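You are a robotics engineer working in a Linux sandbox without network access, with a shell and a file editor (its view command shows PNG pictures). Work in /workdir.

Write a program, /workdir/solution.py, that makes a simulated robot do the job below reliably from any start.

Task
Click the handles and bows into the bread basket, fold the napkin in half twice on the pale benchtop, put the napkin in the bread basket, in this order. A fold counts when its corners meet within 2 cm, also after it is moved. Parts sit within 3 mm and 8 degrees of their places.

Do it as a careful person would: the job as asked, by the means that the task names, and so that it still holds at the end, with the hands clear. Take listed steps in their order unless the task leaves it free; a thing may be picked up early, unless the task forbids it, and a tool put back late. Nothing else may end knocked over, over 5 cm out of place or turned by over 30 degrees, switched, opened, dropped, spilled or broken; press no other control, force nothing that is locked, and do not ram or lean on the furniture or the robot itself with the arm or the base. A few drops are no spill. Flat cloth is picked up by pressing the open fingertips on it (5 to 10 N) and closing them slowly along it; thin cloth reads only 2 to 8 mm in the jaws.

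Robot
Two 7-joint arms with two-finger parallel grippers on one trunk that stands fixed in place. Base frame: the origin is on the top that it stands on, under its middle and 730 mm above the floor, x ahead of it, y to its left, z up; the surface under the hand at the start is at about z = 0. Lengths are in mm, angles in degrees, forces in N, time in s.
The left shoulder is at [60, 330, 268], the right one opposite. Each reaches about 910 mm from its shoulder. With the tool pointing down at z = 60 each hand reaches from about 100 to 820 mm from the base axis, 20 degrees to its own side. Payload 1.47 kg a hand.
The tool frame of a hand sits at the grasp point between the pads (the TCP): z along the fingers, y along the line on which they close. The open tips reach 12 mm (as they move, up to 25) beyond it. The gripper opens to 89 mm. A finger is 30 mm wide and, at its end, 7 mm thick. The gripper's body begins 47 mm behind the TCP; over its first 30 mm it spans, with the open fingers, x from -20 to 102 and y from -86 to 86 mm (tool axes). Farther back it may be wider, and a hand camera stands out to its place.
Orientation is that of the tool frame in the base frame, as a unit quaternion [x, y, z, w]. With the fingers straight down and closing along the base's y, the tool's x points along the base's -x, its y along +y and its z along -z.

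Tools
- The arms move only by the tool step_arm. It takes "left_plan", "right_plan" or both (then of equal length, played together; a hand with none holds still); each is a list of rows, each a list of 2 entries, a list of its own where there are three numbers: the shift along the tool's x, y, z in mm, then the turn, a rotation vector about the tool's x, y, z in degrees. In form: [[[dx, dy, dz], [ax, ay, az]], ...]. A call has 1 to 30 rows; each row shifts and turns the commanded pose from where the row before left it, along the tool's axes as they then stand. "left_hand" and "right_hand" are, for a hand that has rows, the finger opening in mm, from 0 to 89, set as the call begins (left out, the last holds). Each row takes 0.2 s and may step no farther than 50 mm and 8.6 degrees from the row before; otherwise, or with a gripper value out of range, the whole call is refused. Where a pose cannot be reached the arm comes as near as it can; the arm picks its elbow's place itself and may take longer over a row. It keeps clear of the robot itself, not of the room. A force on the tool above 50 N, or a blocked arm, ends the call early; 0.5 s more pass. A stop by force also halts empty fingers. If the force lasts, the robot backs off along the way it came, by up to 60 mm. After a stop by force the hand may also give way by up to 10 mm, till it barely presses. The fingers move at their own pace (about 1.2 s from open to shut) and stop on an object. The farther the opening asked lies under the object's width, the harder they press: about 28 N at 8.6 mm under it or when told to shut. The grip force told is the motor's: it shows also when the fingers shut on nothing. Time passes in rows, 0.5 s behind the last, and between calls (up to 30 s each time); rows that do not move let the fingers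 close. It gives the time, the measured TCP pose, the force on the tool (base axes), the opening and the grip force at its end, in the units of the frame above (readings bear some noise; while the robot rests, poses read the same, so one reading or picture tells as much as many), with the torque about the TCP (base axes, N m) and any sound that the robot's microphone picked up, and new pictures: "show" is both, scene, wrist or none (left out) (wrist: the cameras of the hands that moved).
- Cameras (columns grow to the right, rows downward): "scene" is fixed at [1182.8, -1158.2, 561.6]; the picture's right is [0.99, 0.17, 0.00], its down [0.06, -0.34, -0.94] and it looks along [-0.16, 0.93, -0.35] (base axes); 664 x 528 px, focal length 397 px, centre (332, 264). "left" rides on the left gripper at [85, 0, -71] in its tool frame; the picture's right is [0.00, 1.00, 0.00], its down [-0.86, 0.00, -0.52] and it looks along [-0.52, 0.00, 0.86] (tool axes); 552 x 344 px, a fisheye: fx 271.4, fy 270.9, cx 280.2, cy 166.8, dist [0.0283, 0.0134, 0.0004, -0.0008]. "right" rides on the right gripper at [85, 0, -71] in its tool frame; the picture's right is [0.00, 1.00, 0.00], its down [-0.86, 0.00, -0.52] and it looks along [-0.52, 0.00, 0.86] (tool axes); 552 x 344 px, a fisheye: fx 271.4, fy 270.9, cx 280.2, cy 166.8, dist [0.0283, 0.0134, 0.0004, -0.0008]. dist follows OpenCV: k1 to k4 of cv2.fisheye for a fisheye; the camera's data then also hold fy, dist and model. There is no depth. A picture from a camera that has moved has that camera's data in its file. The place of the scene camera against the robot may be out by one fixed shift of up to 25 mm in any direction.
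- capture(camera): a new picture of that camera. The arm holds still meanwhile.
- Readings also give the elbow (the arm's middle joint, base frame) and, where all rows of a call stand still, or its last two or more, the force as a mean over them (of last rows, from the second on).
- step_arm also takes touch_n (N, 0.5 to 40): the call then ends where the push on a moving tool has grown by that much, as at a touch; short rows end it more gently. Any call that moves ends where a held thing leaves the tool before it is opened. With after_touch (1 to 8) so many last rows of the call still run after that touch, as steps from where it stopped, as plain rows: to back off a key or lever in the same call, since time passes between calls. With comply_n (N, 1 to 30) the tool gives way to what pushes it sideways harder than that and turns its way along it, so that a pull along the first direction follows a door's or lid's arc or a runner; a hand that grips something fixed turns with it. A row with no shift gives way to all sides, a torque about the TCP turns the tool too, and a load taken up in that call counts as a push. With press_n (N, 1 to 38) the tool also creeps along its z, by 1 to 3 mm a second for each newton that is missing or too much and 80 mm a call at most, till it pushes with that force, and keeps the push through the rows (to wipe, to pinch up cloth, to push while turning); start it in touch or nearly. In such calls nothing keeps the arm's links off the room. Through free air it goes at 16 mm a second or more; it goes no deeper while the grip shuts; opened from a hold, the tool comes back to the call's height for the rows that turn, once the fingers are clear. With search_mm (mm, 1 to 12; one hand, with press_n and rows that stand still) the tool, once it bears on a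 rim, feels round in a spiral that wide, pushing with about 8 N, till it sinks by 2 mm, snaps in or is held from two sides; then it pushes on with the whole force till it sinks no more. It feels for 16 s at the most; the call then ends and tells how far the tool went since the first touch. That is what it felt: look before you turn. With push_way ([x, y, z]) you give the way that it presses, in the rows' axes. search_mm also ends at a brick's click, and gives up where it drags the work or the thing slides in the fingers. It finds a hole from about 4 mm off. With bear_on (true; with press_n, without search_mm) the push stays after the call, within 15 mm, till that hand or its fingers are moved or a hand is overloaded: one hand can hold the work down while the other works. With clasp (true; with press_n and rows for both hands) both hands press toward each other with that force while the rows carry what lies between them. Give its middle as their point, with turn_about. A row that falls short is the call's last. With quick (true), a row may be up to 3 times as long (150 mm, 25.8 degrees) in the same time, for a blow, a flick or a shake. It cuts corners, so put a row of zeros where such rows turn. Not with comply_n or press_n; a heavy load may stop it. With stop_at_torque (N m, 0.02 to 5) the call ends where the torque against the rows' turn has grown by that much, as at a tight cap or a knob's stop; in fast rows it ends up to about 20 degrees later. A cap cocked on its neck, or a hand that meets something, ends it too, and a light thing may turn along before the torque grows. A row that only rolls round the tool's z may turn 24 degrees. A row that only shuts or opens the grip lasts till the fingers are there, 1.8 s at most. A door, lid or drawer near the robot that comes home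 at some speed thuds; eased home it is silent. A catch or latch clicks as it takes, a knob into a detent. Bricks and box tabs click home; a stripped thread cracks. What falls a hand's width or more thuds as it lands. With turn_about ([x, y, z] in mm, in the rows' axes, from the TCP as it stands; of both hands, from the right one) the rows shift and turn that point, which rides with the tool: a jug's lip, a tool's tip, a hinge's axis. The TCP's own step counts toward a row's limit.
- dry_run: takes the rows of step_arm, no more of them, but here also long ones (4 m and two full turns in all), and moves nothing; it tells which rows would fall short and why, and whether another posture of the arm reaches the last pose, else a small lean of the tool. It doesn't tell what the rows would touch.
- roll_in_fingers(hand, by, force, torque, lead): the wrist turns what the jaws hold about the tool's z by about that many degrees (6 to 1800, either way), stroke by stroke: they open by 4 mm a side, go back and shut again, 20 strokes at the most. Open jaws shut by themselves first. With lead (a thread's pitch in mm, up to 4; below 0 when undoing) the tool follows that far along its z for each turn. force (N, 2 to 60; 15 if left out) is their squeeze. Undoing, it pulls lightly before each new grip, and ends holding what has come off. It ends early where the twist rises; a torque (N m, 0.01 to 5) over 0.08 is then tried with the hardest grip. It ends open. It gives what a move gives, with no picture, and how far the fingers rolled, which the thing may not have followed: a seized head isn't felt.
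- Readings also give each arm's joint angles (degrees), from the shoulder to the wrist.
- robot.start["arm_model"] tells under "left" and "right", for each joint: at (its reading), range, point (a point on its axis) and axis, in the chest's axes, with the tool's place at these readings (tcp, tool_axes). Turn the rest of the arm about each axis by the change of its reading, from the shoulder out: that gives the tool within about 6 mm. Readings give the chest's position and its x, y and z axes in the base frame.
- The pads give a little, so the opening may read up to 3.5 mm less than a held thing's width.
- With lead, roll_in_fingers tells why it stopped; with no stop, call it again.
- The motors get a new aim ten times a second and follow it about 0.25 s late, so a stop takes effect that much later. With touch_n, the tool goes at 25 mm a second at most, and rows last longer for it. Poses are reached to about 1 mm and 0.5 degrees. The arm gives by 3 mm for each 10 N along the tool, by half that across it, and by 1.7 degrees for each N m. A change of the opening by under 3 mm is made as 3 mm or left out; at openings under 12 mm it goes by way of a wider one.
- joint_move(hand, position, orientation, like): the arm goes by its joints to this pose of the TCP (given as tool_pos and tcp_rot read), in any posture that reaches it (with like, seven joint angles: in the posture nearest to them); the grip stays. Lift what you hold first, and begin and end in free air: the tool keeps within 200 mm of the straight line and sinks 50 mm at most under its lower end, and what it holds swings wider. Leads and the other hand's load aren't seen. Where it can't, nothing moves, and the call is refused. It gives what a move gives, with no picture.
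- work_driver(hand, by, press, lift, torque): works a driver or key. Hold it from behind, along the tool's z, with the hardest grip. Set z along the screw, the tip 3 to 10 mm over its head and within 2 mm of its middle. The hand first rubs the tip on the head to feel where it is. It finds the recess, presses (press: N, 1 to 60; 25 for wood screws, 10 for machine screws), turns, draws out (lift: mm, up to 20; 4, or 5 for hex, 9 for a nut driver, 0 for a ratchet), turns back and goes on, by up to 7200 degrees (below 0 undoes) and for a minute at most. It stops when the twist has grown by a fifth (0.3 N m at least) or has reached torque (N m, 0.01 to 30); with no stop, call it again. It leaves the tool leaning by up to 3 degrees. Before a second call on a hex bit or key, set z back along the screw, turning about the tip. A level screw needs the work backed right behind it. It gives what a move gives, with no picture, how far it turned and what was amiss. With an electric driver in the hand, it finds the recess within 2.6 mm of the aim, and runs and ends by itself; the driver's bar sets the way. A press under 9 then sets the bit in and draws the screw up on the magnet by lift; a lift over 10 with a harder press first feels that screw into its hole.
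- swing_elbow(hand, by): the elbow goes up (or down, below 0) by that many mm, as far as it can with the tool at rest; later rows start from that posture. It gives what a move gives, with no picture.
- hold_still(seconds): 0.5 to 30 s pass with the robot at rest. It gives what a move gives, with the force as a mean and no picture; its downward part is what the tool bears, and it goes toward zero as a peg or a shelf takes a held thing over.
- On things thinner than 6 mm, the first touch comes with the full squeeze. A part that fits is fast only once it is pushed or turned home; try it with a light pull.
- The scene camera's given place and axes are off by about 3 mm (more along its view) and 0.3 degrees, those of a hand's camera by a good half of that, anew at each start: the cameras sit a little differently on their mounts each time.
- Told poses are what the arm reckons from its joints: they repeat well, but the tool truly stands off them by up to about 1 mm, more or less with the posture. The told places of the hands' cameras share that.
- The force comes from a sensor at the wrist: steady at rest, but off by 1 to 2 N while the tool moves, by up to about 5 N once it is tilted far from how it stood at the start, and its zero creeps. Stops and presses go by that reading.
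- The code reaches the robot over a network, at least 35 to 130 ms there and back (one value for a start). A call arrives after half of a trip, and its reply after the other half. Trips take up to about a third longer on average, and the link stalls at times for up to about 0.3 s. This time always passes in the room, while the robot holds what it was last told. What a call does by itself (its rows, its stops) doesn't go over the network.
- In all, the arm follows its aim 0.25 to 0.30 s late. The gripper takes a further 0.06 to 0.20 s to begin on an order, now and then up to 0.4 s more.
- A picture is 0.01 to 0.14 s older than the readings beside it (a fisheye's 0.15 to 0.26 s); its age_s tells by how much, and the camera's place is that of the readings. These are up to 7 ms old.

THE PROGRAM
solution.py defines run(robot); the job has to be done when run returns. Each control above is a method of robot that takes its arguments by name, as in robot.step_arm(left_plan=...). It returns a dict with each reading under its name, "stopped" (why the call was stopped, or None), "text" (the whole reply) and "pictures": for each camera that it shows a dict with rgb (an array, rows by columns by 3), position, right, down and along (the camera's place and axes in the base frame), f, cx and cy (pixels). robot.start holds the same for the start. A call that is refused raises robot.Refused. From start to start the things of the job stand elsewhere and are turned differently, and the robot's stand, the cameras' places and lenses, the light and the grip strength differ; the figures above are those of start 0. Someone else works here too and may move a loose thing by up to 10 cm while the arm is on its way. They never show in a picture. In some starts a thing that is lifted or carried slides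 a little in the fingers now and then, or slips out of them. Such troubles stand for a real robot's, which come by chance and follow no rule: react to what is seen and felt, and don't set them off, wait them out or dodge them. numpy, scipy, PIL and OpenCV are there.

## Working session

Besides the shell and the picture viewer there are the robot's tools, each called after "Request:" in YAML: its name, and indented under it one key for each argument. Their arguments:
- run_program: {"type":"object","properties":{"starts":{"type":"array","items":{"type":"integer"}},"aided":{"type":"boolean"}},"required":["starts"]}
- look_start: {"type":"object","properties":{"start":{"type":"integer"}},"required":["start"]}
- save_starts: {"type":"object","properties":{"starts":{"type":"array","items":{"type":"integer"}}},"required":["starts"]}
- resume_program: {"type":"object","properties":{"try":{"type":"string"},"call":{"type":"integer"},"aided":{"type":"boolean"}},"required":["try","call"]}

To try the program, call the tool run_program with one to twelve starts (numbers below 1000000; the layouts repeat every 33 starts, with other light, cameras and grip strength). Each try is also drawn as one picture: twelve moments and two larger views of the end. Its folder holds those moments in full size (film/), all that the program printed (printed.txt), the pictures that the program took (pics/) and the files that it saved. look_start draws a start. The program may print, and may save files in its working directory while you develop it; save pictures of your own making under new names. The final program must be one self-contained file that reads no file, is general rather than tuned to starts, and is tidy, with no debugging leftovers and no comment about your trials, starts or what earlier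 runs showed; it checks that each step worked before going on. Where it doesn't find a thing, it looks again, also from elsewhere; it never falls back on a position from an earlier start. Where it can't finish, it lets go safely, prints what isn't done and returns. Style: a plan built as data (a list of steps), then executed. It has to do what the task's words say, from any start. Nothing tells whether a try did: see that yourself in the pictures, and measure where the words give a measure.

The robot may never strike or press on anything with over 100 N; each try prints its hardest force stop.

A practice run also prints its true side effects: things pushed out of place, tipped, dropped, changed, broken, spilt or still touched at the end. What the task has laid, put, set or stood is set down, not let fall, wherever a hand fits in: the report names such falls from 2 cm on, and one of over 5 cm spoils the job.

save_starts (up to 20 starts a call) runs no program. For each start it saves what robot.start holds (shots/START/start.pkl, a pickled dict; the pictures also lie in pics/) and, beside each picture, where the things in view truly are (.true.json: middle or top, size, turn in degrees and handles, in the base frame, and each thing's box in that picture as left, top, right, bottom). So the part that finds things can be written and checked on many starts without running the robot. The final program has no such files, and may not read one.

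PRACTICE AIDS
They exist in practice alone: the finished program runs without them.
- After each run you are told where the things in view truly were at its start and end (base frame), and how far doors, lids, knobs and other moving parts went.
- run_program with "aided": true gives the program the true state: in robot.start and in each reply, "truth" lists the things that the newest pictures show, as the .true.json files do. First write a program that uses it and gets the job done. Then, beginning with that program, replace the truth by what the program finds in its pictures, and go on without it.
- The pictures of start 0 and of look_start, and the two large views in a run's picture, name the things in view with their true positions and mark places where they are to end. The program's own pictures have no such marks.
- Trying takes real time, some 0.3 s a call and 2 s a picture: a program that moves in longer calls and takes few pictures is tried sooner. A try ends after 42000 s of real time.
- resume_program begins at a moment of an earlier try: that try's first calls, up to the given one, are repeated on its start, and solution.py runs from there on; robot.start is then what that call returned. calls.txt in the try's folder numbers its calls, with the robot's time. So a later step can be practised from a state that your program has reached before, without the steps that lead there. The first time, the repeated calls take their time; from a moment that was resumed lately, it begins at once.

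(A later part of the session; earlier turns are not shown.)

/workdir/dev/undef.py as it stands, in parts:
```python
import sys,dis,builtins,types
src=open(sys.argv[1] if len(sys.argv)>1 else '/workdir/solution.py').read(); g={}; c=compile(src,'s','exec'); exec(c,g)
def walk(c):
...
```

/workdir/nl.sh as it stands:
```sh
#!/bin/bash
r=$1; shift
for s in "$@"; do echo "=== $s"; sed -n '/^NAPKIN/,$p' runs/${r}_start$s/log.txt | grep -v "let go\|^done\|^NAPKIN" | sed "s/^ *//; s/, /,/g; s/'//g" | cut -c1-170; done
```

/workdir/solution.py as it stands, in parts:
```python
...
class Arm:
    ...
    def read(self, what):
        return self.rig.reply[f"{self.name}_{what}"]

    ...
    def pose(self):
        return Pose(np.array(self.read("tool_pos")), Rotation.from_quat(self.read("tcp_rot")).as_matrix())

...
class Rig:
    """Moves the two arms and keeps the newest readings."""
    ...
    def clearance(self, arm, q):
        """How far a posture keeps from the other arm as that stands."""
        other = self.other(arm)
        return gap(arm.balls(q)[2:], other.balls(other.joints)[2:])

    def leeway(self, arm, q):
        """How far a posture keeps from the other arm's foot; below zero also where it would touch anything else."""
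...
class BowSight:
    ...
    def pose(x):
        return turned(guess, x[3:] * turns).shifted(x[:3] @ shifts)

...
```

```bash
cd /workdir && cat > dev/replay.py <<'EOF'
# usage: G,robot=load(run,start[,current]); then patch G[...] and call go(G,robot)
import pickle,os,sys,tempfile,io,contextlib
class End(BaseException): pass
class Replay:
    class Refused(Exception): pass
    def __init__(s,start,calls,stop=10**9): s.start,s.calls,s.i,s.stop=start,calls,0,stop
    def __getattr__(s,name):
        def f(**a):
            if s.i>=min(len(s.calls),s.stop): raise End('end')
            n,b,r=s.calls[s.i]
            if n!=name: raise End(f'diverged at {s.i}: {name} for {n}')
            s.i+=1
            if isinstance(r,str): raise s.Refused(r)
            return r
        return f
def load(run,start,stop=10**9,src=None):
    d=f'/workdir/runs/{run}_start{start}'; G={}
    exec(compile(open(src or d+'/solution.py').read().replace('@logged\n',''),'sol','exec'),G)
    return G,Replay(*pickle.load(open(d+'/calls.pkl','rb')),stop)
def go(G,robot):
    try: G['run'](robot)
    except End as e: print(e)
EOF
cat > /tmp/r1.py <<'EOF'
exec(open('/workdir/dev/replay.py').read())
G,R=load(118,100,63); np=G['np']; Rig=G['Rig']; sw=Rig.swing
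def swing(s,arm,pose,q):
    if R.i>59: print(R.i,'swing',pose.p.round(),np.degrees(q).round(),[round(s.clearance(arm,x)) for x in np.linspace(arm.joints,q,12)],s.leeway(arm,q))
    return sw(s,arm,pose,q)
Rig.swing=swing; go(G,R)
EOF
python3 /tmp/r1.py
```

```text
done: find the things on the bench
  100 take top r l40 hold [-1,13] o 9.1  firm
61 swing [ 94. 175. 240.] [ 94.  -7.   0. 133. -52.  37. -93.] [40, 35, 17, 9, 14, -3, -23, -18, 8, 21, 21, 32] 32.25674640849144
61 swing [155. 177. 181.] [ 65.   4.  19. 125. -24.  40.  30.] [40, 41, 39, 30, 23, 17, 13, 12, 13, 18, 16, 1] 0.6270473375871006
62 swing [ 94. 175. 240.] [ 94.  -7.   0. 133. -52.  37. -93.] [0, -18, -30, -33, -25, -10, 9, 18, 15, 17, 23, 32] 32.25674640849144
   sw the right arm finds no way to [ 94. 175. 240.] [60.0, 4.0, 23.0, 125.0, -24.0, 40.0, 31.0]
   dabs 120 0  o 9.1 basket [0.9,0.2]y-0.4
setback (click in the left handle): the right arm can't get there
62 swing [342. -56. 233.] [ 65. -24. -13. 142. -26.  53. -38.] [0, 24, 48, 72, 96, 121, 144, 168, 190, 212, 233, 253] 252.95506593348466
63 swing [ 508. -421.  240.] [  66.  -13.  -73.  118.  -13.   66. -169.] [253, 284, 317, 353, 391, 430, 460, 460, 460, 460, 460, 460] 571.0107215208945
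end
```

```bash
cd /workdir && ./nl.sh 118 136 | cut -c1-140 | head -90
```

```text
=== 136
NAP t770 n94 [[-93,203,1],[-78,262,1],[79,442,1],[-61,361,7]] d[61,294,161,239,101,162] area 0.25 rect [98,286]
seen [(c2:2,0.99),(c2:114,0.93),(c0:2,0.89),(c0:58,0.82)] []
pinch 32 [(l,c0:50,[-47,221],2.8)]
== draw_out
NAP t800 n97 [[74,22,16],[113,78,1],[101,316,1],[54,160,1]] d[70,296,140,238,101,163] area 0.23 rect [95,268]
seen [(c2:1,0.99),(c2:94,0.94),(c3:4,0.92)] []
pinch 32 [(r,c3:28,[71,182],2.8)]
pair span 143 [90,90] [2.8,2.3]
hung span 148 [2.3,2.8] t834
== hang_on
NAP t853 n102 [[58,235,3],[82,273,3],[-7,99,2],[-62,281,9]] d[45,151,129,195,144,190] area 0.34 rect [172,251]
seen [(c2:2,0.99)] []
== put_down
NAP t875 n105 [[59,235,2],[83,273,3],[-7,98,2],[-56,277,8]] d[45,152,123,197,139,186] area 0.40 rect [189,247]
seen [(c2:2,0.98),(c3:90,0.95)] []
pinch 32 [(l,c2:67,[-22,163],2.1)]
hanging t902 n106 [[29,114,1],[87,43,107],[6,9,320],[-13,-8,112]] d[140,337,170,230,112,210]
landed t909 n107 [[22,106,1],[92,116,5],[0,254,2],[-41,100,1]] d[71,150,63,166,134,159]
== dangle
NAP t921 n110 [[22,106,1],[92,116,4],[-11,255,2],[-41,97,1]] d[71,153,64,173,134,161] area 0.29 rect [142,235]
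seen [(c0:39,0.86),(c1:45,0.85)] []
pinch 32 [(l,c0:36,[54,91],2.1)]
pinch 32 [(r,c2:40,[26,271],6.0)]
pair span 182 [-180,90] [2.1,6.0]
hung span 304 [2.1,2.3] t971
== hang_by_pair
NAP t982 n113 [[183,215,9],[-69,220,5],[-146,282,19],[45,127,2]] d[252,336,164,100,147,247] area 0.43 rect [294,205]
seen [(c3:1,0.98),(c1:2,0.93)] []
pinch 32 [(r,c3:29,[40,156],2.1)]
pair span 173 [90,0] [2.1,2.1]
hung span 188 [2.1,2.1] t1016
== hang_on
NAP t1035 n118 [[103,190,16],[84,90,1],[-63,57,1],[-100,282,5]] d[103,213,223,151,266,228] area 0.53 rect [221,240]
seen [(c2:2,0.98),(c1:62,0.95),(c1:4,0.93)] []
pinch 32 [(l,c2:28,[-43,77],2.3)]
pair span 215 [0,90] [2.3,2.1]
hung span 258 [2.3,2.1] t1069
== hang_on
sw the right arm finds no way to [302. -66. 326.] [46.0,-33.0,-12.0,143.0,-7.0,62.0,24.0]
NAP t1083 n121 [[-148,137,1],[103,28,1],[145,280,16],[-101,285,11]] d[274,326,156,256,328,246] area 0.82 rect [290,282]
seen [(c1:3,0.98),(c0:42,0.86)] []
== put_down
NAP t1109 n127 [[-148,137,1],[103,28,1],[145,280,1],[-100,286,12]] d[274,326,157,255,328,245] area 0.81 rect [290,279]
seen [(c1:0,0.98),(c2:18,0.93)] []
pinch 32 [(l,c2:30,[118,292],2.3)]
pinch 32 [(r,c1:30,[80,47],2.1)]
pair span 247 [0,0] [2.3,2.1]
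hung span 275 [1.6,2.1] t1160
== hang_by_pair
NAP t1173 n130 [[-143,32,3],[-133,272,2],[146,274,25],[168,48,15]] d[240,378,312,280,375,227] area 0.87 rect [311,276]
seen [(c3:3,0.95),(c1:27,0.92)] []
== put_down
NAP t1204 n139 [[-143,32,3],[-133,272,2],[133,268,27],[168,48,15]] d[240,364,312,267,375,223] area 0.87 rect [311,273]
seen [(c0:1,0.97),(c3:2,0.94),(c1:30,0.94)] [311]
pinch 32 [(l,c3:31,[147,70],2.1)]
pinch 32 [(r,c0:28,[-129,57],2.1)]
pair span 277 [0,-180] [2.1,2.1]
hung span 282 [2.1,2.1] t1253
== hang_by_hem
NAP t1288 n148 [[-138,262,6],[-144,42,1],[150,39,15],[165,268,2]] d[220,364,303,294,383,230] area 0.89 rect [312,270]
seen [(c1:5,0.97),(c3:27,0.95),(c2:7,0.95),(c0:43,0.95)] [314]
pinch 32 [(l,c3:11,[155,271],9.7)]
pinch 32 [(r,c0:21,[-126,280],2.3)]
pair span 281 [0,180] [9.7,2.3]
hung span 297 [9.7,2.3] t1336
== hang_by_hem
setback (spread the napkin): the napkin would not open out
== put_down
NAP t1357 n151 [[-150,280,5],[-152,32,1],[144,33,15],[155,277,5]] d[248,384,305,296,393,244] area 0.93 rect [316,278]
seen [(c1:1,0.97),(c2:8,0.95),(c0:20,0.93)] []
sw the left arm finds no way to [ 287. -252.  190.] [51.0,31.0,0.0,79.0,1.0,78.0,73.0]
pinch 32 [(r,c1:30,[-128,50],2.3)]
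pinch 32 [(l,c0:25,[-126,286],0.0)]
pinch 40 [(l,c0:25,[-126,286],3.2)]
pair span 237 [0,0] [2.8,2.3]
hung span 237 [2.8,2.3] t1433
== hang_by_pair
NAP t1445 n154 [[99,329,4],[-130,298,17],[-119,26,15],[113,32,8]] d[231,373,297,272,360,232] area 0.87 rect [280,307]
seen [(c0:35,0.94),(c2:7,0.94)] []
== put_down
EXC TimeoutError(limit) [(run,2468),(execute,2183),(spread,1973),(g,2412),(look,1738),(look,533),(reach,402),(glide,398),(glide_all,395),(pl
cpu 122
```

```bash
cd /workdir && for s in 136 146 162 121 131; do sed '/^NAPKIN/,$d' runs/118_start$s/log.txt | grep "setback\|END\|TIMEOUT\|!!\| sw " | cut -c1-200; echo; done
```

```text
setback (click in the left bow): the fingers met something on their way to the bow
END 757 basket [312,220] 0 ['[-117,1,68]y0t0', '[118,0,68]y0t0', '[0,118,49]y-1t0', '[-70,118,49]y0t0', '[70,118,49]y0t0']

   !! joint_move 465.6 stopped (right hand): the held thing left the tool; the commanded pose is now the measured one
   sw the right arm was held up: stopped (right hand): the held thing left the tool; the commanded pose is now the measured one [80.0, -30.0, -21.0, 134.0, -27.0, 61.0, 66.0]
setback (click in the middle bow): the bow has slipped
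   !! step_arm 762.2 stopped in row 3 (right hand): the force on the tool passed its limit at 50 N (the readings are from after the stop); the commanded pose is now the me
END 770 basket [311,220] 0 ['[-118,0,68]y0t0', '[117,-1,68]y0t0', '[1,117,49]y-1t0', '[-69,117,49]y0t0', '[71,117,49]y-1t0']

setback (click in the right bow): the fingers met something on their way to the bow
setback (click in the right bow): the bow is not where it was
END 775 basket [310,217] 0 ['[-118,1,68]y0t0', '[117,0,68]y0t0', '[0,118,49]y0t0', '[-70,118,49]y0t0', '[70,117,49]y0t0']

END 667 basket [307,222] 0 ['[-117,0,68]y0t0', '[118,0,68]y0t0', '[-70,118,49]y-1t0', '[70,118,49]y0t0', '[0,118,49]y-1t0']

   sw the right arm finds no way to [192. 232. 190.] [60.0, 7.0, 11.0, 113.0, 13.0, 60.0, 96.0]
setback (click in the right bow): the fingers met something on their way to the bow
   !! step_arm 599.1 stopped in row 6 (right hand): the held thing left the tool; the commanded pose is now the measured one
setback (click in the right bow): the bow has slipped
END 757 basket [311,219] 0 ['[-117,-1,68]y0t0', '[118,0,68]y0t0', '[70,117,49]y1t0', '[-70,117,49]y3t0', '[0,117,49]y0t0']
```

```bash
cd /workdir && wc -l src/*.py && cat mk.sh && cat dev/undef.py && cat nl.sh
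```

```text
    14 src/a_head.py
   113 src/b_geom.py
   411 src/c_arm.py
   102 src/d_view.py
   164 src/e_napsee.py
    86 src/f_things.py
   137 src/g_bow.py
   226 src/h_scene.py
   418 src/k_parts.py
   481 src/m_napkin.py
    45 src/x_steps.py
     8 src/z_run.py
  2205 total
#!/bin/bash
cd /workdir; cat src/[a-y]_*.py "$@" > solution.py; python3 -m py_compile solution.py
python3 dev/undef.py
import sys,dis,builtins,types
src=open(sys.argv[1] if len(sys.argv)>1 else '/workdir/solution.py').read(); g={}; c=compile(src,'s','exec'); exec(c,g)
def walk(c):
    for i in dis.get_instructions(c):
        if i.opname=='LOAD_GLOBAL' and i.argval not in g and not hasattr(builtins,i.argval): print('UNDEFINED',i.argval,c.co_name,i.positions.lineno)
    for k in c.co_consts:
        if isinstance(k,types.CodeType): walk(k)
walk(c); print('checked')
#!/bin/bash
r=$1; shift
for s in "$@"; do echo "=== $s"; sed -n '/^NAPKIN/,$p' runs/${r}_start$s/log.txt | grep -v "let go\|^done\|^NAPKIN" | sed "s/^ *//; s/, /,/g; s/'//g" | cut -c1-170; done
```

```bash
cd /workdir && sed -n 1,420p src/m_napkin.py
```

```text
# ---------------------------------------------------------------- handling the napkin

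NARROW_PINCH = 32         # takes the top layer
WIDE_PINCH = 58           # takes all layers
PLEAT = 1.4, 13           # what the jaws read on a pleat, at least and at most
INSET = 16                # of a pinch at a corner: from one hem ...
LIP = 25                  # ... and from the hem that its ridge runs along
HEM_SPAN = 280            # between two hands that hold the ends of a hem
LONGEST_SPAN = 350
OPEN, BUNDLED = 0.68, 0.4      # shares of its area that the napkin covers: at least, when it lies open, and at most, as a bundle
# Ways of the hands, as depths from the bench's edge and heights. Drawn over the edge, a hem can't tuck under.
LAYING_OUT = [(130, 300), (70, 380), (-25, 350), (-25, 230), (90, 195), (240, 115), (287, 50)]
DANGLING = [(130, 370), (60, 370), (150, 220), (240, 115), (300, 50)]
FOLDING = [(90, 200), (-25, 195), (-25, 132), (45, 118), (140, 52), (160, 36)]
# Ways along a line, as distances and heights.
FOLDING_AGAIN = [(-110, 195), (-110, 175), (-60, 150), (0, 110), (70, 52), (100, 38)]
OVER_THE_RIM = [(-160, 215), (-160, 150), (-90, 135), (-10, 105), (35, 55), (52, 40)]
LANDING_GAIN = 3          # by which the upper half comes to reach past the lower one as they bend on to the bench


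class OutOfReach(Setback):
    """No way was found to begin a move, and nothing has been touched."""


class Pinch(NamedTuple):
    p: np.ndarray
    ridge: float          # heading of the pleat; it forms best along the weave
    width: float = NARROW_PINCH

    def poses(self):
        return [Pose(at_height(self.p, tip_depth(self.width)), pointing(self.ridge + flip)) for flip in (0, 180)]


class Hold(NamedTuple):
    """How the napkin hangs between both hands."""
    facings: dict         # of the hands' cameras, from the bench's length
    span: float


def tilted(pose, vector):
    """The pose turned about the shut fingertips."""
    tip = pose.to_base([0, 0, tip_depth(0)])
    return Pose(tip + turn(vector) @ (pose.p - tip), turn(vector) @ pose.R)


def drawn_along(line, grip, stops):
    """The poses, at some stops along the x axis of a frame, of a hand that has a pose in that frame."""
    return [line.carrying(grip.shifted([x, 0, 0]).lifted_to(z)) for x, z in stops]


class NapkinWork:
    """Spreads the napkin, folds it twice and lays it in the basket."""

    def __init__(self, scene):
        self.scene, self.rig = scene, scene.rig
        self.left, self.right = self.rig.arms
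        self.cloth = self.hem = None
        self.folded, self.nose = False, 0      # the nose is the heading in which its last fold lies
        self.hangs, self.spent = 0, []         # how often it has hung from both hands in vain, and where the last hand let go

    def look(self, distance=420, shifts=in_a_row(-100, 0, 100)):
        """Finds the napkin as it lies now, with a hand that doesn't hold it; gives the views."""
        free = [arm for arm in self.rig.arms if not arm.stays]
        for place in self.scene.places(self.scene.napkin_at):
            with contextlib.suppress(Setback):
                for farther in (0, 40, 90):
                    views = self.rig.look(place, distance + farther, shifts, free)
                    self.cloth = Cloth(views, level(place, self.scene.yaw))
                    self.scene.napkin_at = place = at_height(self.cloth.middle, 0)
                    if self.cloth.whole or len(free) == 1:
                        break
                return views
            if len(free) == 1:
                break
        raise Setback("the napkin is nowhere to be seen")

    # ---- pinching

    def gather(self, grips, width, to=0):
        """Presses the open fingertips on the cloth, draws them together and eases off."""
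        rig = self.rig
        rig.play({arm: [STILL] for arm in grips}, opening=width)
        rig.glide_all({arm: [pose.lifted_to(tip_depth(width) - 8)] for arm, pose in grips.items()}, stride=5, touch_n=4)
        rig.play({arm: [STILL] * 4 for arm in grips}, press_n=7)
        rig.play({arm: [STILL] * 2 for arm in grips}, opening=to, press_n=7)
        rig.glide_all({arm: [pose.lifted_to(arm.pose.p[2] + 9)] for arm, pose in grips.items()})

    def pinch(self, arm, pose, width):
        for wider in (0, 8, 16):
            self.rig.reach(arm, pose.shifted(35 * UP), opening=width + wider)
            self.gather({arm: pose}, width + wider)
            if PLEAT[0] <= arm.opening < PLEAT[1]:
                return
            self.let_go([arm], width, rise=20)
        raise Setback("the fingers did not get hold of the napkin")

    def pinch_both_layers(self, grips):
        """A pleat that is first gathered loosely takes the lower layer up with it."""
        self.gather(grips, 40, to=14)
        self.gather(grips, 44)

    def carry(self, paths, stride=22, **options):
        stopped = self.rig.glide_all(paths, stride=stride, **options)
        if min(arm.opening for arm in paths) < EMPTY:
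            raise Setback("the napkin has left the fingers")
        if stopped and "touch_n" not in options:
            raise Setback(f"the napkin could not be carried: {stopped}")

    def let_go(self, arms, opening=34, rise=70):
        for _ in range(3):
            self.rig.play({arm: [STILL] * 2 for arm in arms}, opening=opening)
            if min(arm.opening for arm in arms) > opening - 6:
                break
            self.rig.glide_all({arm: [arm.pose.shifted(8 * UP)] for arm in arms})
        self.rig.glide_all({arm: [arm.pose.shifted(-rise * arm.pose.R[:, 2])] for arm in arms}, stride=20)
        for arm in arms:
            arm.stays = False

    def put_down(self):
        """Gets the empty hands out of the way, lays whatever hangs from the fingers on the bench and lets go."""
        rig, area = self.rig, self.scene.area
        for arm in rig.arms:
            arm.stays = EMPTY < arm.opening < 15
        for arm in rig.arms:
            with contextlib.suppress(Setback):
                rig.park(arm)
        holding = [arm for arm in rig.arms if arm.stays]
        if holding:
            aside, depth, z = area.to_own(np.mean([arm.pose.p for arm in holding], 0))
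            if z > 140 or depth < 20:
                self.scene.napkin_at = area.to_base([0, 160, 0])
                shift = area.R @ [np.clip(aside, -90, 90) - aside, 240 - depth, 0]
                rig.glide_all({arm: [arm.pose.lifted_to(max(z, 240)), arm.pose.shifted(shift / 2).lifted_to(220)] for arm in holding}, stride=22)
                rig.glide_all({arm: [self.clear(arm.pose.shifted(shift / 2).lifted_to(60))] for arm in holding}, stride=5, touch_n=12)
            self.let_go(holding)

    def clear(self, pose):
        """The pose, raised till the hand touches nothing that stands on the bench."""
        return pose if self.fits([pose], 36) else self.clear(pose.shifted(8 * UP))

    def fits(self, poses, opening):
        return all(room(pose, opening, self.rig.boxes) > 5 for pose in poses)

    # ---- with one hand

    def take_single(self, pinches, route):
        """Takes the napkin at the handiest of some pinches, given with their costs; route yields ways on, with theirs."""
        def ways(pinch):
            for arm, pose in itertools.product(self.rig.arms, pinch.poses()):
                if self.fits([pose], pinch.width) and np.isfinite(arm.strain(pose)):
                    yield from cheapest((cost + arm.strain(pose.lifted_to(LOW_TRAVEL_Z), pose, *onward), (arm, pinch, pose, onward))
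                                        for cost, onward in route(arm, pose) if self.fits(between(pose, *onward), 30))[:1]

        for _, (arm, pinch, pose, onward) in best_first(pinches, ways):
            if self.rig.try_travel(arm, pose, *onward):
                self.pinch(arm, pose, pinch.width)
                return arm, onward
        raise OutOfReach("no hand can take the napkin where it lies")

    def draw_out(self, ends):
        """Draws the napkin by its nearest end to where both hands get at it, and holds on."""
        area = self.scene.area

        def route(arm, pose):
            for (cost, aside), twist in itertools.product(enumerate((125, 70)), (0, 45, -45)):
                end = Pose(area.to_base([aside * arm.side, 50, 50]), turn([0, 0, twist]) @ pose.R)
                yield 2 * cost + abs(twist) / 45, [pose.lifted_to(65), end]

        arm, onward = self.take_single([(area.to_own(end.p)[1] / 25, end.pinch(self.cloth.middle)) for end in ends], route)
        self.carry({arm: onward})
        self.scene.napkin_at = onward[1].p + 150 * unit(onward[0].p - onward[1].p)
        arm.stays, self.spent = True, []

    def dangle(self, ends):
        """Hangs the napkin from its top layer alone, so that folds and tangles fall out, and lays it down as a plain bundle."""
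        def route(arm, pose):
            facing = heading(-pose.R[:, 0]) - self.scene.yaw
            for span, twist in itertools.product((40, 160), (0, 90, -90)):
                yield span / 100 + abs(twist) / 45, [pose.lifted_to(300), *self.track(arm, facing + twist, span, DANGLING)]

        arm, onward = self.take_single([(end.doubt, end.pinch(self.cloth.middle, deeper=25)) for end in ends], route)
        self.folded, self.hangs, self.scene.napkin_at = False, 0, self.scene.area.to_base([0, 170, 0])
        self.lay({arm: onward}, 3)

    # ---- with both hands

    def track(self, arm, facing, span, stops):
        """A hand's poses through some depths and heights over the work area, leant to and fro as eases the arm."""
        area, poses = self.scene.area, []
        for depth, z in stops:
            pose = area.carrying(Pose(np.array([arm.side * span / 2, depth, z]), pointing(facing)))
            leant = {lean: tilted(pose, lean * area.R[:, 0]) for lean in (range(-45, 46, 15) if z > 40 else [0])}
            pose = next(best_first([(2 + (lean / 28) ** 2, lean) for lean in leant],
                                   lambda lean: [(min(arm.strain(leant[lean]), 1e3) - 2, leant[lean])]))[1]
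            poses.append(self.clear(pose))
        return poses

    def abreast(self, hold, stops):
        return {arm: self.track(arm, hold.facings[arm], hold.span, stops) for arm in self.rig.arms}

    def ways_abreast(self, grips, stops, wrings):
        """Yields the costs, paths and holds with which both hands can go from some grips through some stops."""
        arms = self.rig.arms
        left, right = (grips[arm][0].p for arm in arms)
        twist, span, middle = wrap(self.scene.yaw - heading(left - right)), apart(left, right), (left + right) / 2
        centre, halfway = at_height((middle + self.scene.area.to_base([0, stops[0][0], 0])) / 2, 0), turn([0, 0, twist / 2])

        def ways(option):
            arm, pose, wring = option
            facing = 90 * round(wrap(heading(-pose.R[:, 0]) + twist - self.scene.yaw) / 90) + wring
            path = [pose, pose.lifted_to(LOW_TRAVEL_Z), Pose(centre + halfway @ at_height(pose.p - middle, 200), halfway @ pose.R),
                    *self.track(arm, facing, span - abs(wring) / 6, stops[:1]), *self.track(arm, facing, max(span, 260), stops[1:])]
            return [(arm.strain(*path), (abs(wring) / 20, path, facing))]

        options = [[(abs(wring) / 20, (arm, pose, wring)) for pose in grips[arm] for wring in wrings
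                    if self.fits([pose], NARROW_PINCH) and np.isfinite(arm.strain(pose))] for arm in arms]
        if abs(twist) < 135 and all(options):
            for pair in itertools.product(*(itertools.islice(best_first(some, ways), 2) for some in options)):
                costs, paths, facings = zip(*(found for _, found in pair))
                yield sum(costs) + self.rig.strain(dict(zip(arms, paths))), dict(zip(arms, paths)), Hold(dict(zip(arms, facings)), span)

    def take_pair(self, choices, stops, wrings=(0,)):
        """Takes the napkin with both hands and lifts it. Each choice gives a cost and the pinches of the hands that are free."""
        rig = self.rig

        def ways(pinches):
            self.left.stays = self.right.stays = False
            grips = {arm: pinches[arm].poses() if arm in pinches else [arm.pose] for arm in rig.arms}
            return [(cost, (paths, hold, pinches)) for cost, paths, hold in self.ways_abreast(grips, stops, wrings) if cost < 30]

        def stand_over(arm, path):
            arm.stays = False
            arm.stays = any(rig.try_travel(arm, path[0].shifted(aside * arm.side * way(self.scene.yaw)).lifted_to(110), path[0].lifted_to(110),
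                                           onward=path) for aside in (0, 70, 140))
            if arm.stays:
                rig.reach(arm, path[0].lifted_to(110))
            return arm.stays

        keepers = [arm.stays for arm in rig.arms]
        for _, (paths, hold, pinches) in itertools.islice(best_first(choices, ways), 6):
            for order in itertools.permutations(sorted(pinches, key=lambda arm: arm.parked)):
                self.left.stays, self.right.stays = keepers
                if all(stand_over(arm, paths[arm]) for arm in order) and rig.can_glide({arm: path[:4] for arm, path in paths.items()}):
                    for arm in order:
                        self.pinch(arm, paths[arm][0], pinches[arm].width)
                    self.left.stays = self.right.stays = False
                    self.carry({arm: path[1:4] for arm, path in paths.items()}, stride=20)
                    return hold
        self.left.stays, self.right.stays = keepers
        raise OutOfReach("the two hands do not get at the napkin")

    def hang(self, choices):
        """Hangs the napkin taut between both hands and draws it onto the bench."""
        hold = self.take_pair(choices, LAYING_OUT, wrings=(0, 90, -90))
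        self.hangs, self.scene.napkin_at = self.hangs + 1, self.scene.area.to_base([0, 170, 0])
        self.carry(self.abreast(hold._replace(span=LONGEST_SPAN), LAYING_OUT[:1]), stride=5, touch_n=4)
        self.carry(self.abreast(hold._replace(span=apart(self.left.pose.p, self.right.pose.p) - 6), LAYING_OUT[1:]))

    def hang_by_hem(self, hems):
        ends = [[End(corner.p, 0, corner) for corner in hem] for hem in hems]
        self.hang([(0, {self.left: a.pinch(b.p), self.right: b.pinch(a.p)}) for pair in ends for a, b in (pair, pair[::-1])])
        self.let_go(self.rig.arms, 45)

    def hang_by_pair(self, pairs):
        """The hand with the thinner pleat holds on."""
        self.hang([(cost, dict(zip(self.rig.arms, pair))) for cost, pair in pairs])
        self.hand_over(max(self.rig.arms, key=lambda arm: arm.opening))

    def hang_on(self, keeper, pinches):
        self.hang([(cost, {self.rig.other(keeper): pinch}) for cost, pinch in pinches])
        self.hand_over(keeper)

    def hand_over(self, giver):
        self.spent = [giver.pose.p]
        self.let_go([giver], 45)
        self.rig.other(giver).stays = True

    # ---- steps

    def next_moves(self, corners, hems, drawn):
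        """The moves that may open the napkin further as it lies, the best first, each with its arguments."""
        cloth, keeper = self.cloth, next((arm for arm in self.rig.arms if arm.stays), None)
        is_open = cloth.cover > OPEN
        if is_open:
            self.folded, self.hangs = False, 0
        stuck = self.hangs >= (1 if cloth.cover < BUNDLED else 3)
        ends = loose_ends(cloth, corners, self.scene.area)
        if keeper:
            pinches = [] if is_open or stuck else next_pinches(ends, keeper.pose.p, self.spent)
            return [(self.hang_on, keeper, pinches), (self.put_down,)]
        if self.folded:
            return [(self.dangle, [End(cloth.middle, 0, None, cloth.pinch_near(cloth.middle)), *ends])]
        neighbours, others = pinch_pairs(ends, is_open)
        return [(self.hang_by_hem, hems if is_open else []), (self.dangle, ends if stuck else []),
                (self.hang_by_pair, neighbours + others if drawn else neighbours), (self.draw_out, ends), (self.hang_by_pair, others)]

    def spread(self):
        """Hangs the napkin from corner after corner, till it has hung from a straight hem and shows the opposite one straight."""
        self.scene.forget_heap()
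        made = [None]
        for _ in range(12):
            corners = agreeing(self.look(), self.cloth.plan.frame)
            hems = list(straight_hems(self.cloth, corners))
            self.hem = next((hem for hem in hems if made[-1] == self.hang_by_hem and lies_flat(self.cloth, hem, self.scene.yaw)), None)
            if self.hem:
                return
            for move, *arguments in self.next_moves(corners, hems, self.draw_out in made[-2:]):
                with contextlib.suppress(OutOfReach):
                    move(*arguments)
                    made.append(move)
                    break

    def check_spread(self):
        if not self.hem:
            raise Setback("the napkin would not open out")

    def fold_once(self):
        """Lifts the napkin by the ends of its centre line, so that the halves fall together, and lays it on its side."""
        ends = [self.cloth.centre_line_end(*corners) for corners in (self.hem, self.hem[::-1])]
        pinches = [Pinch(p, heading(ends[0] - ends[1])) for p in ends]
        hold = self.take_pair([(0, dict(zip(self.rig.arms, pinches)))], FOLDING)
        self.folded, self.scene.napkin_at = True, self.scene.area.to_base([0, 95, 0])
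        self.lay(self.abreast(hold, FOLDING), 3)

    def ways_across(self, middle, span, front):
        """The ways in which both hands, one in front, can lift the strip by a line across it and lay it down lengthwise."""
        def ways(option):
            about, twist, shift = option
            ahead = turned(middle, [0, 0, about])
            paths, line = {}, ahead.carrying(level([shift, 0, 0], twist))
            for arm in self.rig.arms:
                side = 1 if (arm is front) == (about > 0) else -1
                grip = Pose(np.array([-LANDING_GAIN / 2, side * span / 2, tip_depth(40)]), pointing(-90 * side))
                pose = ahead.carrying(grip)
                paths[arm] = [pose.shifted(100 * arm.side * middle.R[:, 0] + 20 * pose.R[:, 0]).lifted_to(LOW_TRAVEL_Z),
                              pose.lifted_to(85), pose, pose.lifted_to(195), *drawn_along(line, grip, FOLDING_AGAIN)]
            return [(self.rig.strain(paths), (paths, line))] if all(self.fits(path, 36) for path in paths.values()) else []

        options = [(abs(twist) / 20 + abs(shift) / 50, (about, twist, shift))
                   for about, twist, shift in itertools.product((0, 180), (0, 25, -25), (0, 45, -45))]
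        return [found for _, found in itertools.islice(best_first(options, ways), 6)]

    def stand_across(self, middle, span):
        """Brings both hands to either side of a line across the strip; gives a way on that the robot can take."""
        rig = self.rig
        for front, back in itertools.permutations(rig.arms):
            ways = self.ways_across(middle, span, front)
            first = ways[0][0] if ways else None
            with contextlib.suppress(Setback):
                if first and rig.try_travel(front, first[front][0], onward=first[front]):
                    rig.reach(front, first[front][0])
                    rig.swing_to(back, *first[back])
                    for paths, line in ways:
                        if rig.can_glide(paths):
                            return paths, line
        raise OutOfReach("the two hands do not get at the strip")

    def fold_again(self):
        """The same across the middle of the strip."""
        rig = self.rig
        strip, size = self.cloth.rectangle(self.scene.yaw)
        hems, crease = (self.cloth.halfway(strip.to_base([0, side * (size[1] / 2 - 25), 0]), heading(strip.R[:, 0])) for side in (-1, 1))
        middle = level(at_height((hems + crease) / 2, 0), heading(crease - hems) - 90)
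        paths, line = self.stand_across(middle, size[1] - 23)
        rig.glide_all({arm: [path[1], path[2].lifted_to(45)] for arm, path in paths.items()}, opening=40)
        self.pinch_both_layers({arm: path[2] for arm, path in paths.items()})
        self.lay({arm: path[3:] for arm, path in paths.items()}, 3)
        rig.glide_all({arm: [arm.pose.shifted(70 * arm.side * middle.R[:, 0]).lifted_to(LOW_TRAVEL_Z)] for arm in paths})
        self.scene.napkin_at, self.nose = line.to_base([40, 0, 0]), heading(line.R[:, 0])

    def put_in_basket(self):
        """Takes the folded napkin by its last fold and draws it into the basket over the front rim."""
        self.scene.find_basket()
        self.look(330, in_a_row(-60, 60))
        square, size = self.cloth.rectangle(self.nose)
        line = self.scene.basket.carrying(level([0, 0, 0], 90))
        pinch = Pinch(square.to_base([size[0] / 2 - 27, 0, 0]), heading(square.R[:, 1]), WIDE_PINCH)

        def route(arm, pose):
            grip = Pose(np.zeros(3), square.R.T @ pose.R)
            yield 0, [pose.lifted_to(190), *drawn_along(line, grip.shifted(-15 * grip.R[:, 0]), OVER_THE_RIM)]

        arm, onward = self.take_single([(0, pinch)], route)
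        self.lay({arm: onward}, 3)
        self.scene.napkin_at = line.p

    def lay(self, paths, pause):
        """Carries the hanging napkin along some paths, lets it come to rest after some of their poses, and lets go."""
        self.carry({arm: path[:pause] for arm, path in paths.items()}, stride=15)
        self.rig.play({arm: [STILL] * 3 for arm in paths})
        self.carry({arm: path[pause:] for arm, path in paths.items()}, stride=15)
        self.let_go(list(paths))

    def check_shape(self, length, width):
        """Makes sure that the napkin lies as a full rectangle of this size."""
        self.look(330, in_a_row(-60, 60))
        _, size = self.cloth.rectangle(self.scene.yaw)
        if np.abs(size - 6 - [length, width]).max() > 15 or self.cloth.area < 0.9 * size.prod():
            raise Setback(f"the napkin measures {size.round()} and is not folded square")

    def check_strip(self):
        self.check_shape(NAPKIN, NAPKIN / 2)

    def check_square(self):
        self.check_shape(NAPKIN / 2, NAPKIN / 2)

    def check_in_basket(self):
        self.scene.find_basket()
        self.check_square()
        if self.scene.basket_gap(self.cloth.outline).max() > -10:
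            raise Setback("the napkin is not well inside the basket")


# ---------------------------------------------------------------- choosing where to take the napkin

class End(NamedTuple):
    """A corner of the napkin, or a tip of its outline that may hide one."""
    p: np.ndarray
    doubt: float
    corner: Corner = None
```

```bash
cd /workdir && sed -n 420,481p src/m_napkin.py; cat src/x_steps.py src/z_run.py src/a_head.py
```

```text
    corner: Corner = None
    tip_pinch: Pinch = None

    def pinch(self, toward, deeper=0):
        """At a corner, the pinch has its ridge along the hem that leads toward a place."""
        if self.corner is None:
            return self.tip_pinch
        side = 1 if wrap(heading(toward - self.p) - self.corner.inward) > 0 else -1
        along, inward = self.corner.inward + 45 * side, self.corner.inward - 45 * side
        return Pinch(self.p + (INSET + deeper) * way(along) + (LIP + deeper) * way(inward), along)


def loose_ends(cloth, corners, area):
    ends = [End(corner.p, 100 * max(0, 0.975 - corner.score), corner) for corner in corners[:4]]
    ends += [End(p, 9, None, cloth.pinch_near(p)) for p in cloth.tips() if all(apart(p, end.p) > 50 for end in ends)]
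    return [end for end in ends if area.to_own(end.pinch(cloth.middle).p)[1] > 15]


def pinch_pairs(ends, is_open):
    """Pairs of pinches with their costs: those at what seem to be neighbouring corners, and the others.

    A bundle has opposite corners at its two ends, and their neighbours along its sides."""
    neighbours, others = [], []
    for a, b in itertools.permutations(ends, 2):
        alike = a.corner and b.corner and a.corner.parity == b.corner.parity
        least, most = (190, 335) if is_open else (110, 255)
        if apart(a.p, b.p) > least:
            (others if alike or apart(a.p, b.p) > most else neighbours).append((a.doubt + b.doubt, (a.pinch(b.p), b.pinch(a.p))))
    return neighbours, [(cost + 15, pair) for cost, pair in others]


def next_pinches(ends, held, spent):
    """Pinches, with their costs, for a hand to join the one that holds on.

    After a hang, a corner lies free at the far end; a bundle that has been drawn out has them along its sides."""
    def cost(end):
        far = min(apart(end.p, p) for p in [held] + spent)
        if spent:
            return end.doubt + max(0, HEM_SPAN - far) / 15 if far > 80 and apart(end.p, held) > 160 else np.inf
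        return end.doubt if 110 < far < 235 else np.inf

    return [(cost(end), end.pinch(held)) for end in ends]


def straight_hems(cloth, corners):
    """The left and the right corner, as seen from the bulk of the cloth, of each hem that lies straight."""
    for left, right in itertools.permutations(corners, 2):
        along = heading(left.p - right.p)
        if (left.parity != right.parity and -11 < apart(left.p, right.p) - NAPKIN < 20 and min(left.score, right.score) > 0.93
                and max(abs(wrap(left.inward - along - 135)), abs(wrap(right.inward - along - 45))) < 20
                and apart(np.linspace(left.p, right.p, 20)[:, None], cloth.outline).min(1).max() < 25):
            yield left, right


def lies_flat(cloth, hem, yaw):
    """Whether a hem runs along a heading, with a good half of the napkin flat and whole behind it."""
    left, right = (corner.p for corner in hem)
    frame, half = level((left + right) / 2, heading(left - right)), apart(left, right) / 2
    rim = frame.to_base([(side * half, depth, 0) for side in (1, -1) for depth in range(0, 220, 20)] + [(x, 0, 0) for x in range(-120, 121, 40)])
    return (abs(wrap(heading(left - right) - yaw)) < 25 and cloth.cover > 0.8
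            and apart(rim[:, None], cloth.outline).min(1).max() < 18)

# ---------------------------------------------------------------- the plan

class Step(NamedTuple):
    goal: str
    work: Callable        # does the step
    check: Callable       # raises Setback if the result isn't right
    recover: Callable     # frees the hands after a setback
    tries: int
    back: int = 0         # how many steps to go back after a setback


def make_plan(scene, parts, napkin):
    return [
        Step("find the things on the bench", scene.survey, scene.check_found, parts.let_go, tries=3),
        *[Step(f"click in the {seat.name}", functools.partial(parts.click_in, seat),
               functools.partial(parts.check_clicked, seat), parts.recover, tries=16) for seat in SEATS],
        Step("spread the napkin", napkin.spread, napkin.check_spread, napkin.put_down, tries=12),
        Step("fold the napkin in half", napkin.fold_once, napkin.check_strip, napkin.put_down, tries=6, back=1),
        Step("fold it in half again", napkin.fold_again, napkin.check_square, napkin.put_down, tries=5, back=2),
        Step("lay it in the basket", napkin.put_in_basket, napkin.check_in_basket, napkin.put_down, tries=3, back=3),
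    ]


def execute(rig, plan):
    """Works through the steps; gives those that remain undone."""
    index, setbacks = 0, [0] * len(plan)
    while index < len(plan):
        step = plan[index]
        rig.begin_try(again=setbacks[index] > 0)
        try:
            step.work()
            step.check()
            print(f"done: {step.goal}")
            index += 1
        except Setback as setback:
            print(f"setback ({step.goal}): {setback}")
            with contextlib.suppress(Setback):
                step.recover()
            setbacks[index] += 1
            if setbacks[index] >= step.tries:
                break
            index -= step.back
    return plan[index:]


def run(robot):
    scene = Scene(Rig(robot))
    parts, napkin = PartsWork(scene), NapkinWork(scene)
    undone = execute(scene.rig, make_plan(scene, parts, napkin))
    if undone:
        with contextlib.suppress(Setback):
            parts.let_go()
        print("not done: " + "; ".join(step.goal for step in undone))
"""Clicks the handles and bows into the bread basket, folds the napkin twice and lays it in.

Lengths are in mm, angles in degrees, forces in N; places are in the robot's base frame.
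"""
import contextlib
import functools
import itertools
from typing import Callable, NamedTuple

import cv2
import numpy as np
from scipy import cluster, ndimage, optimize
from scipy.spatial.transform import Rotation
```

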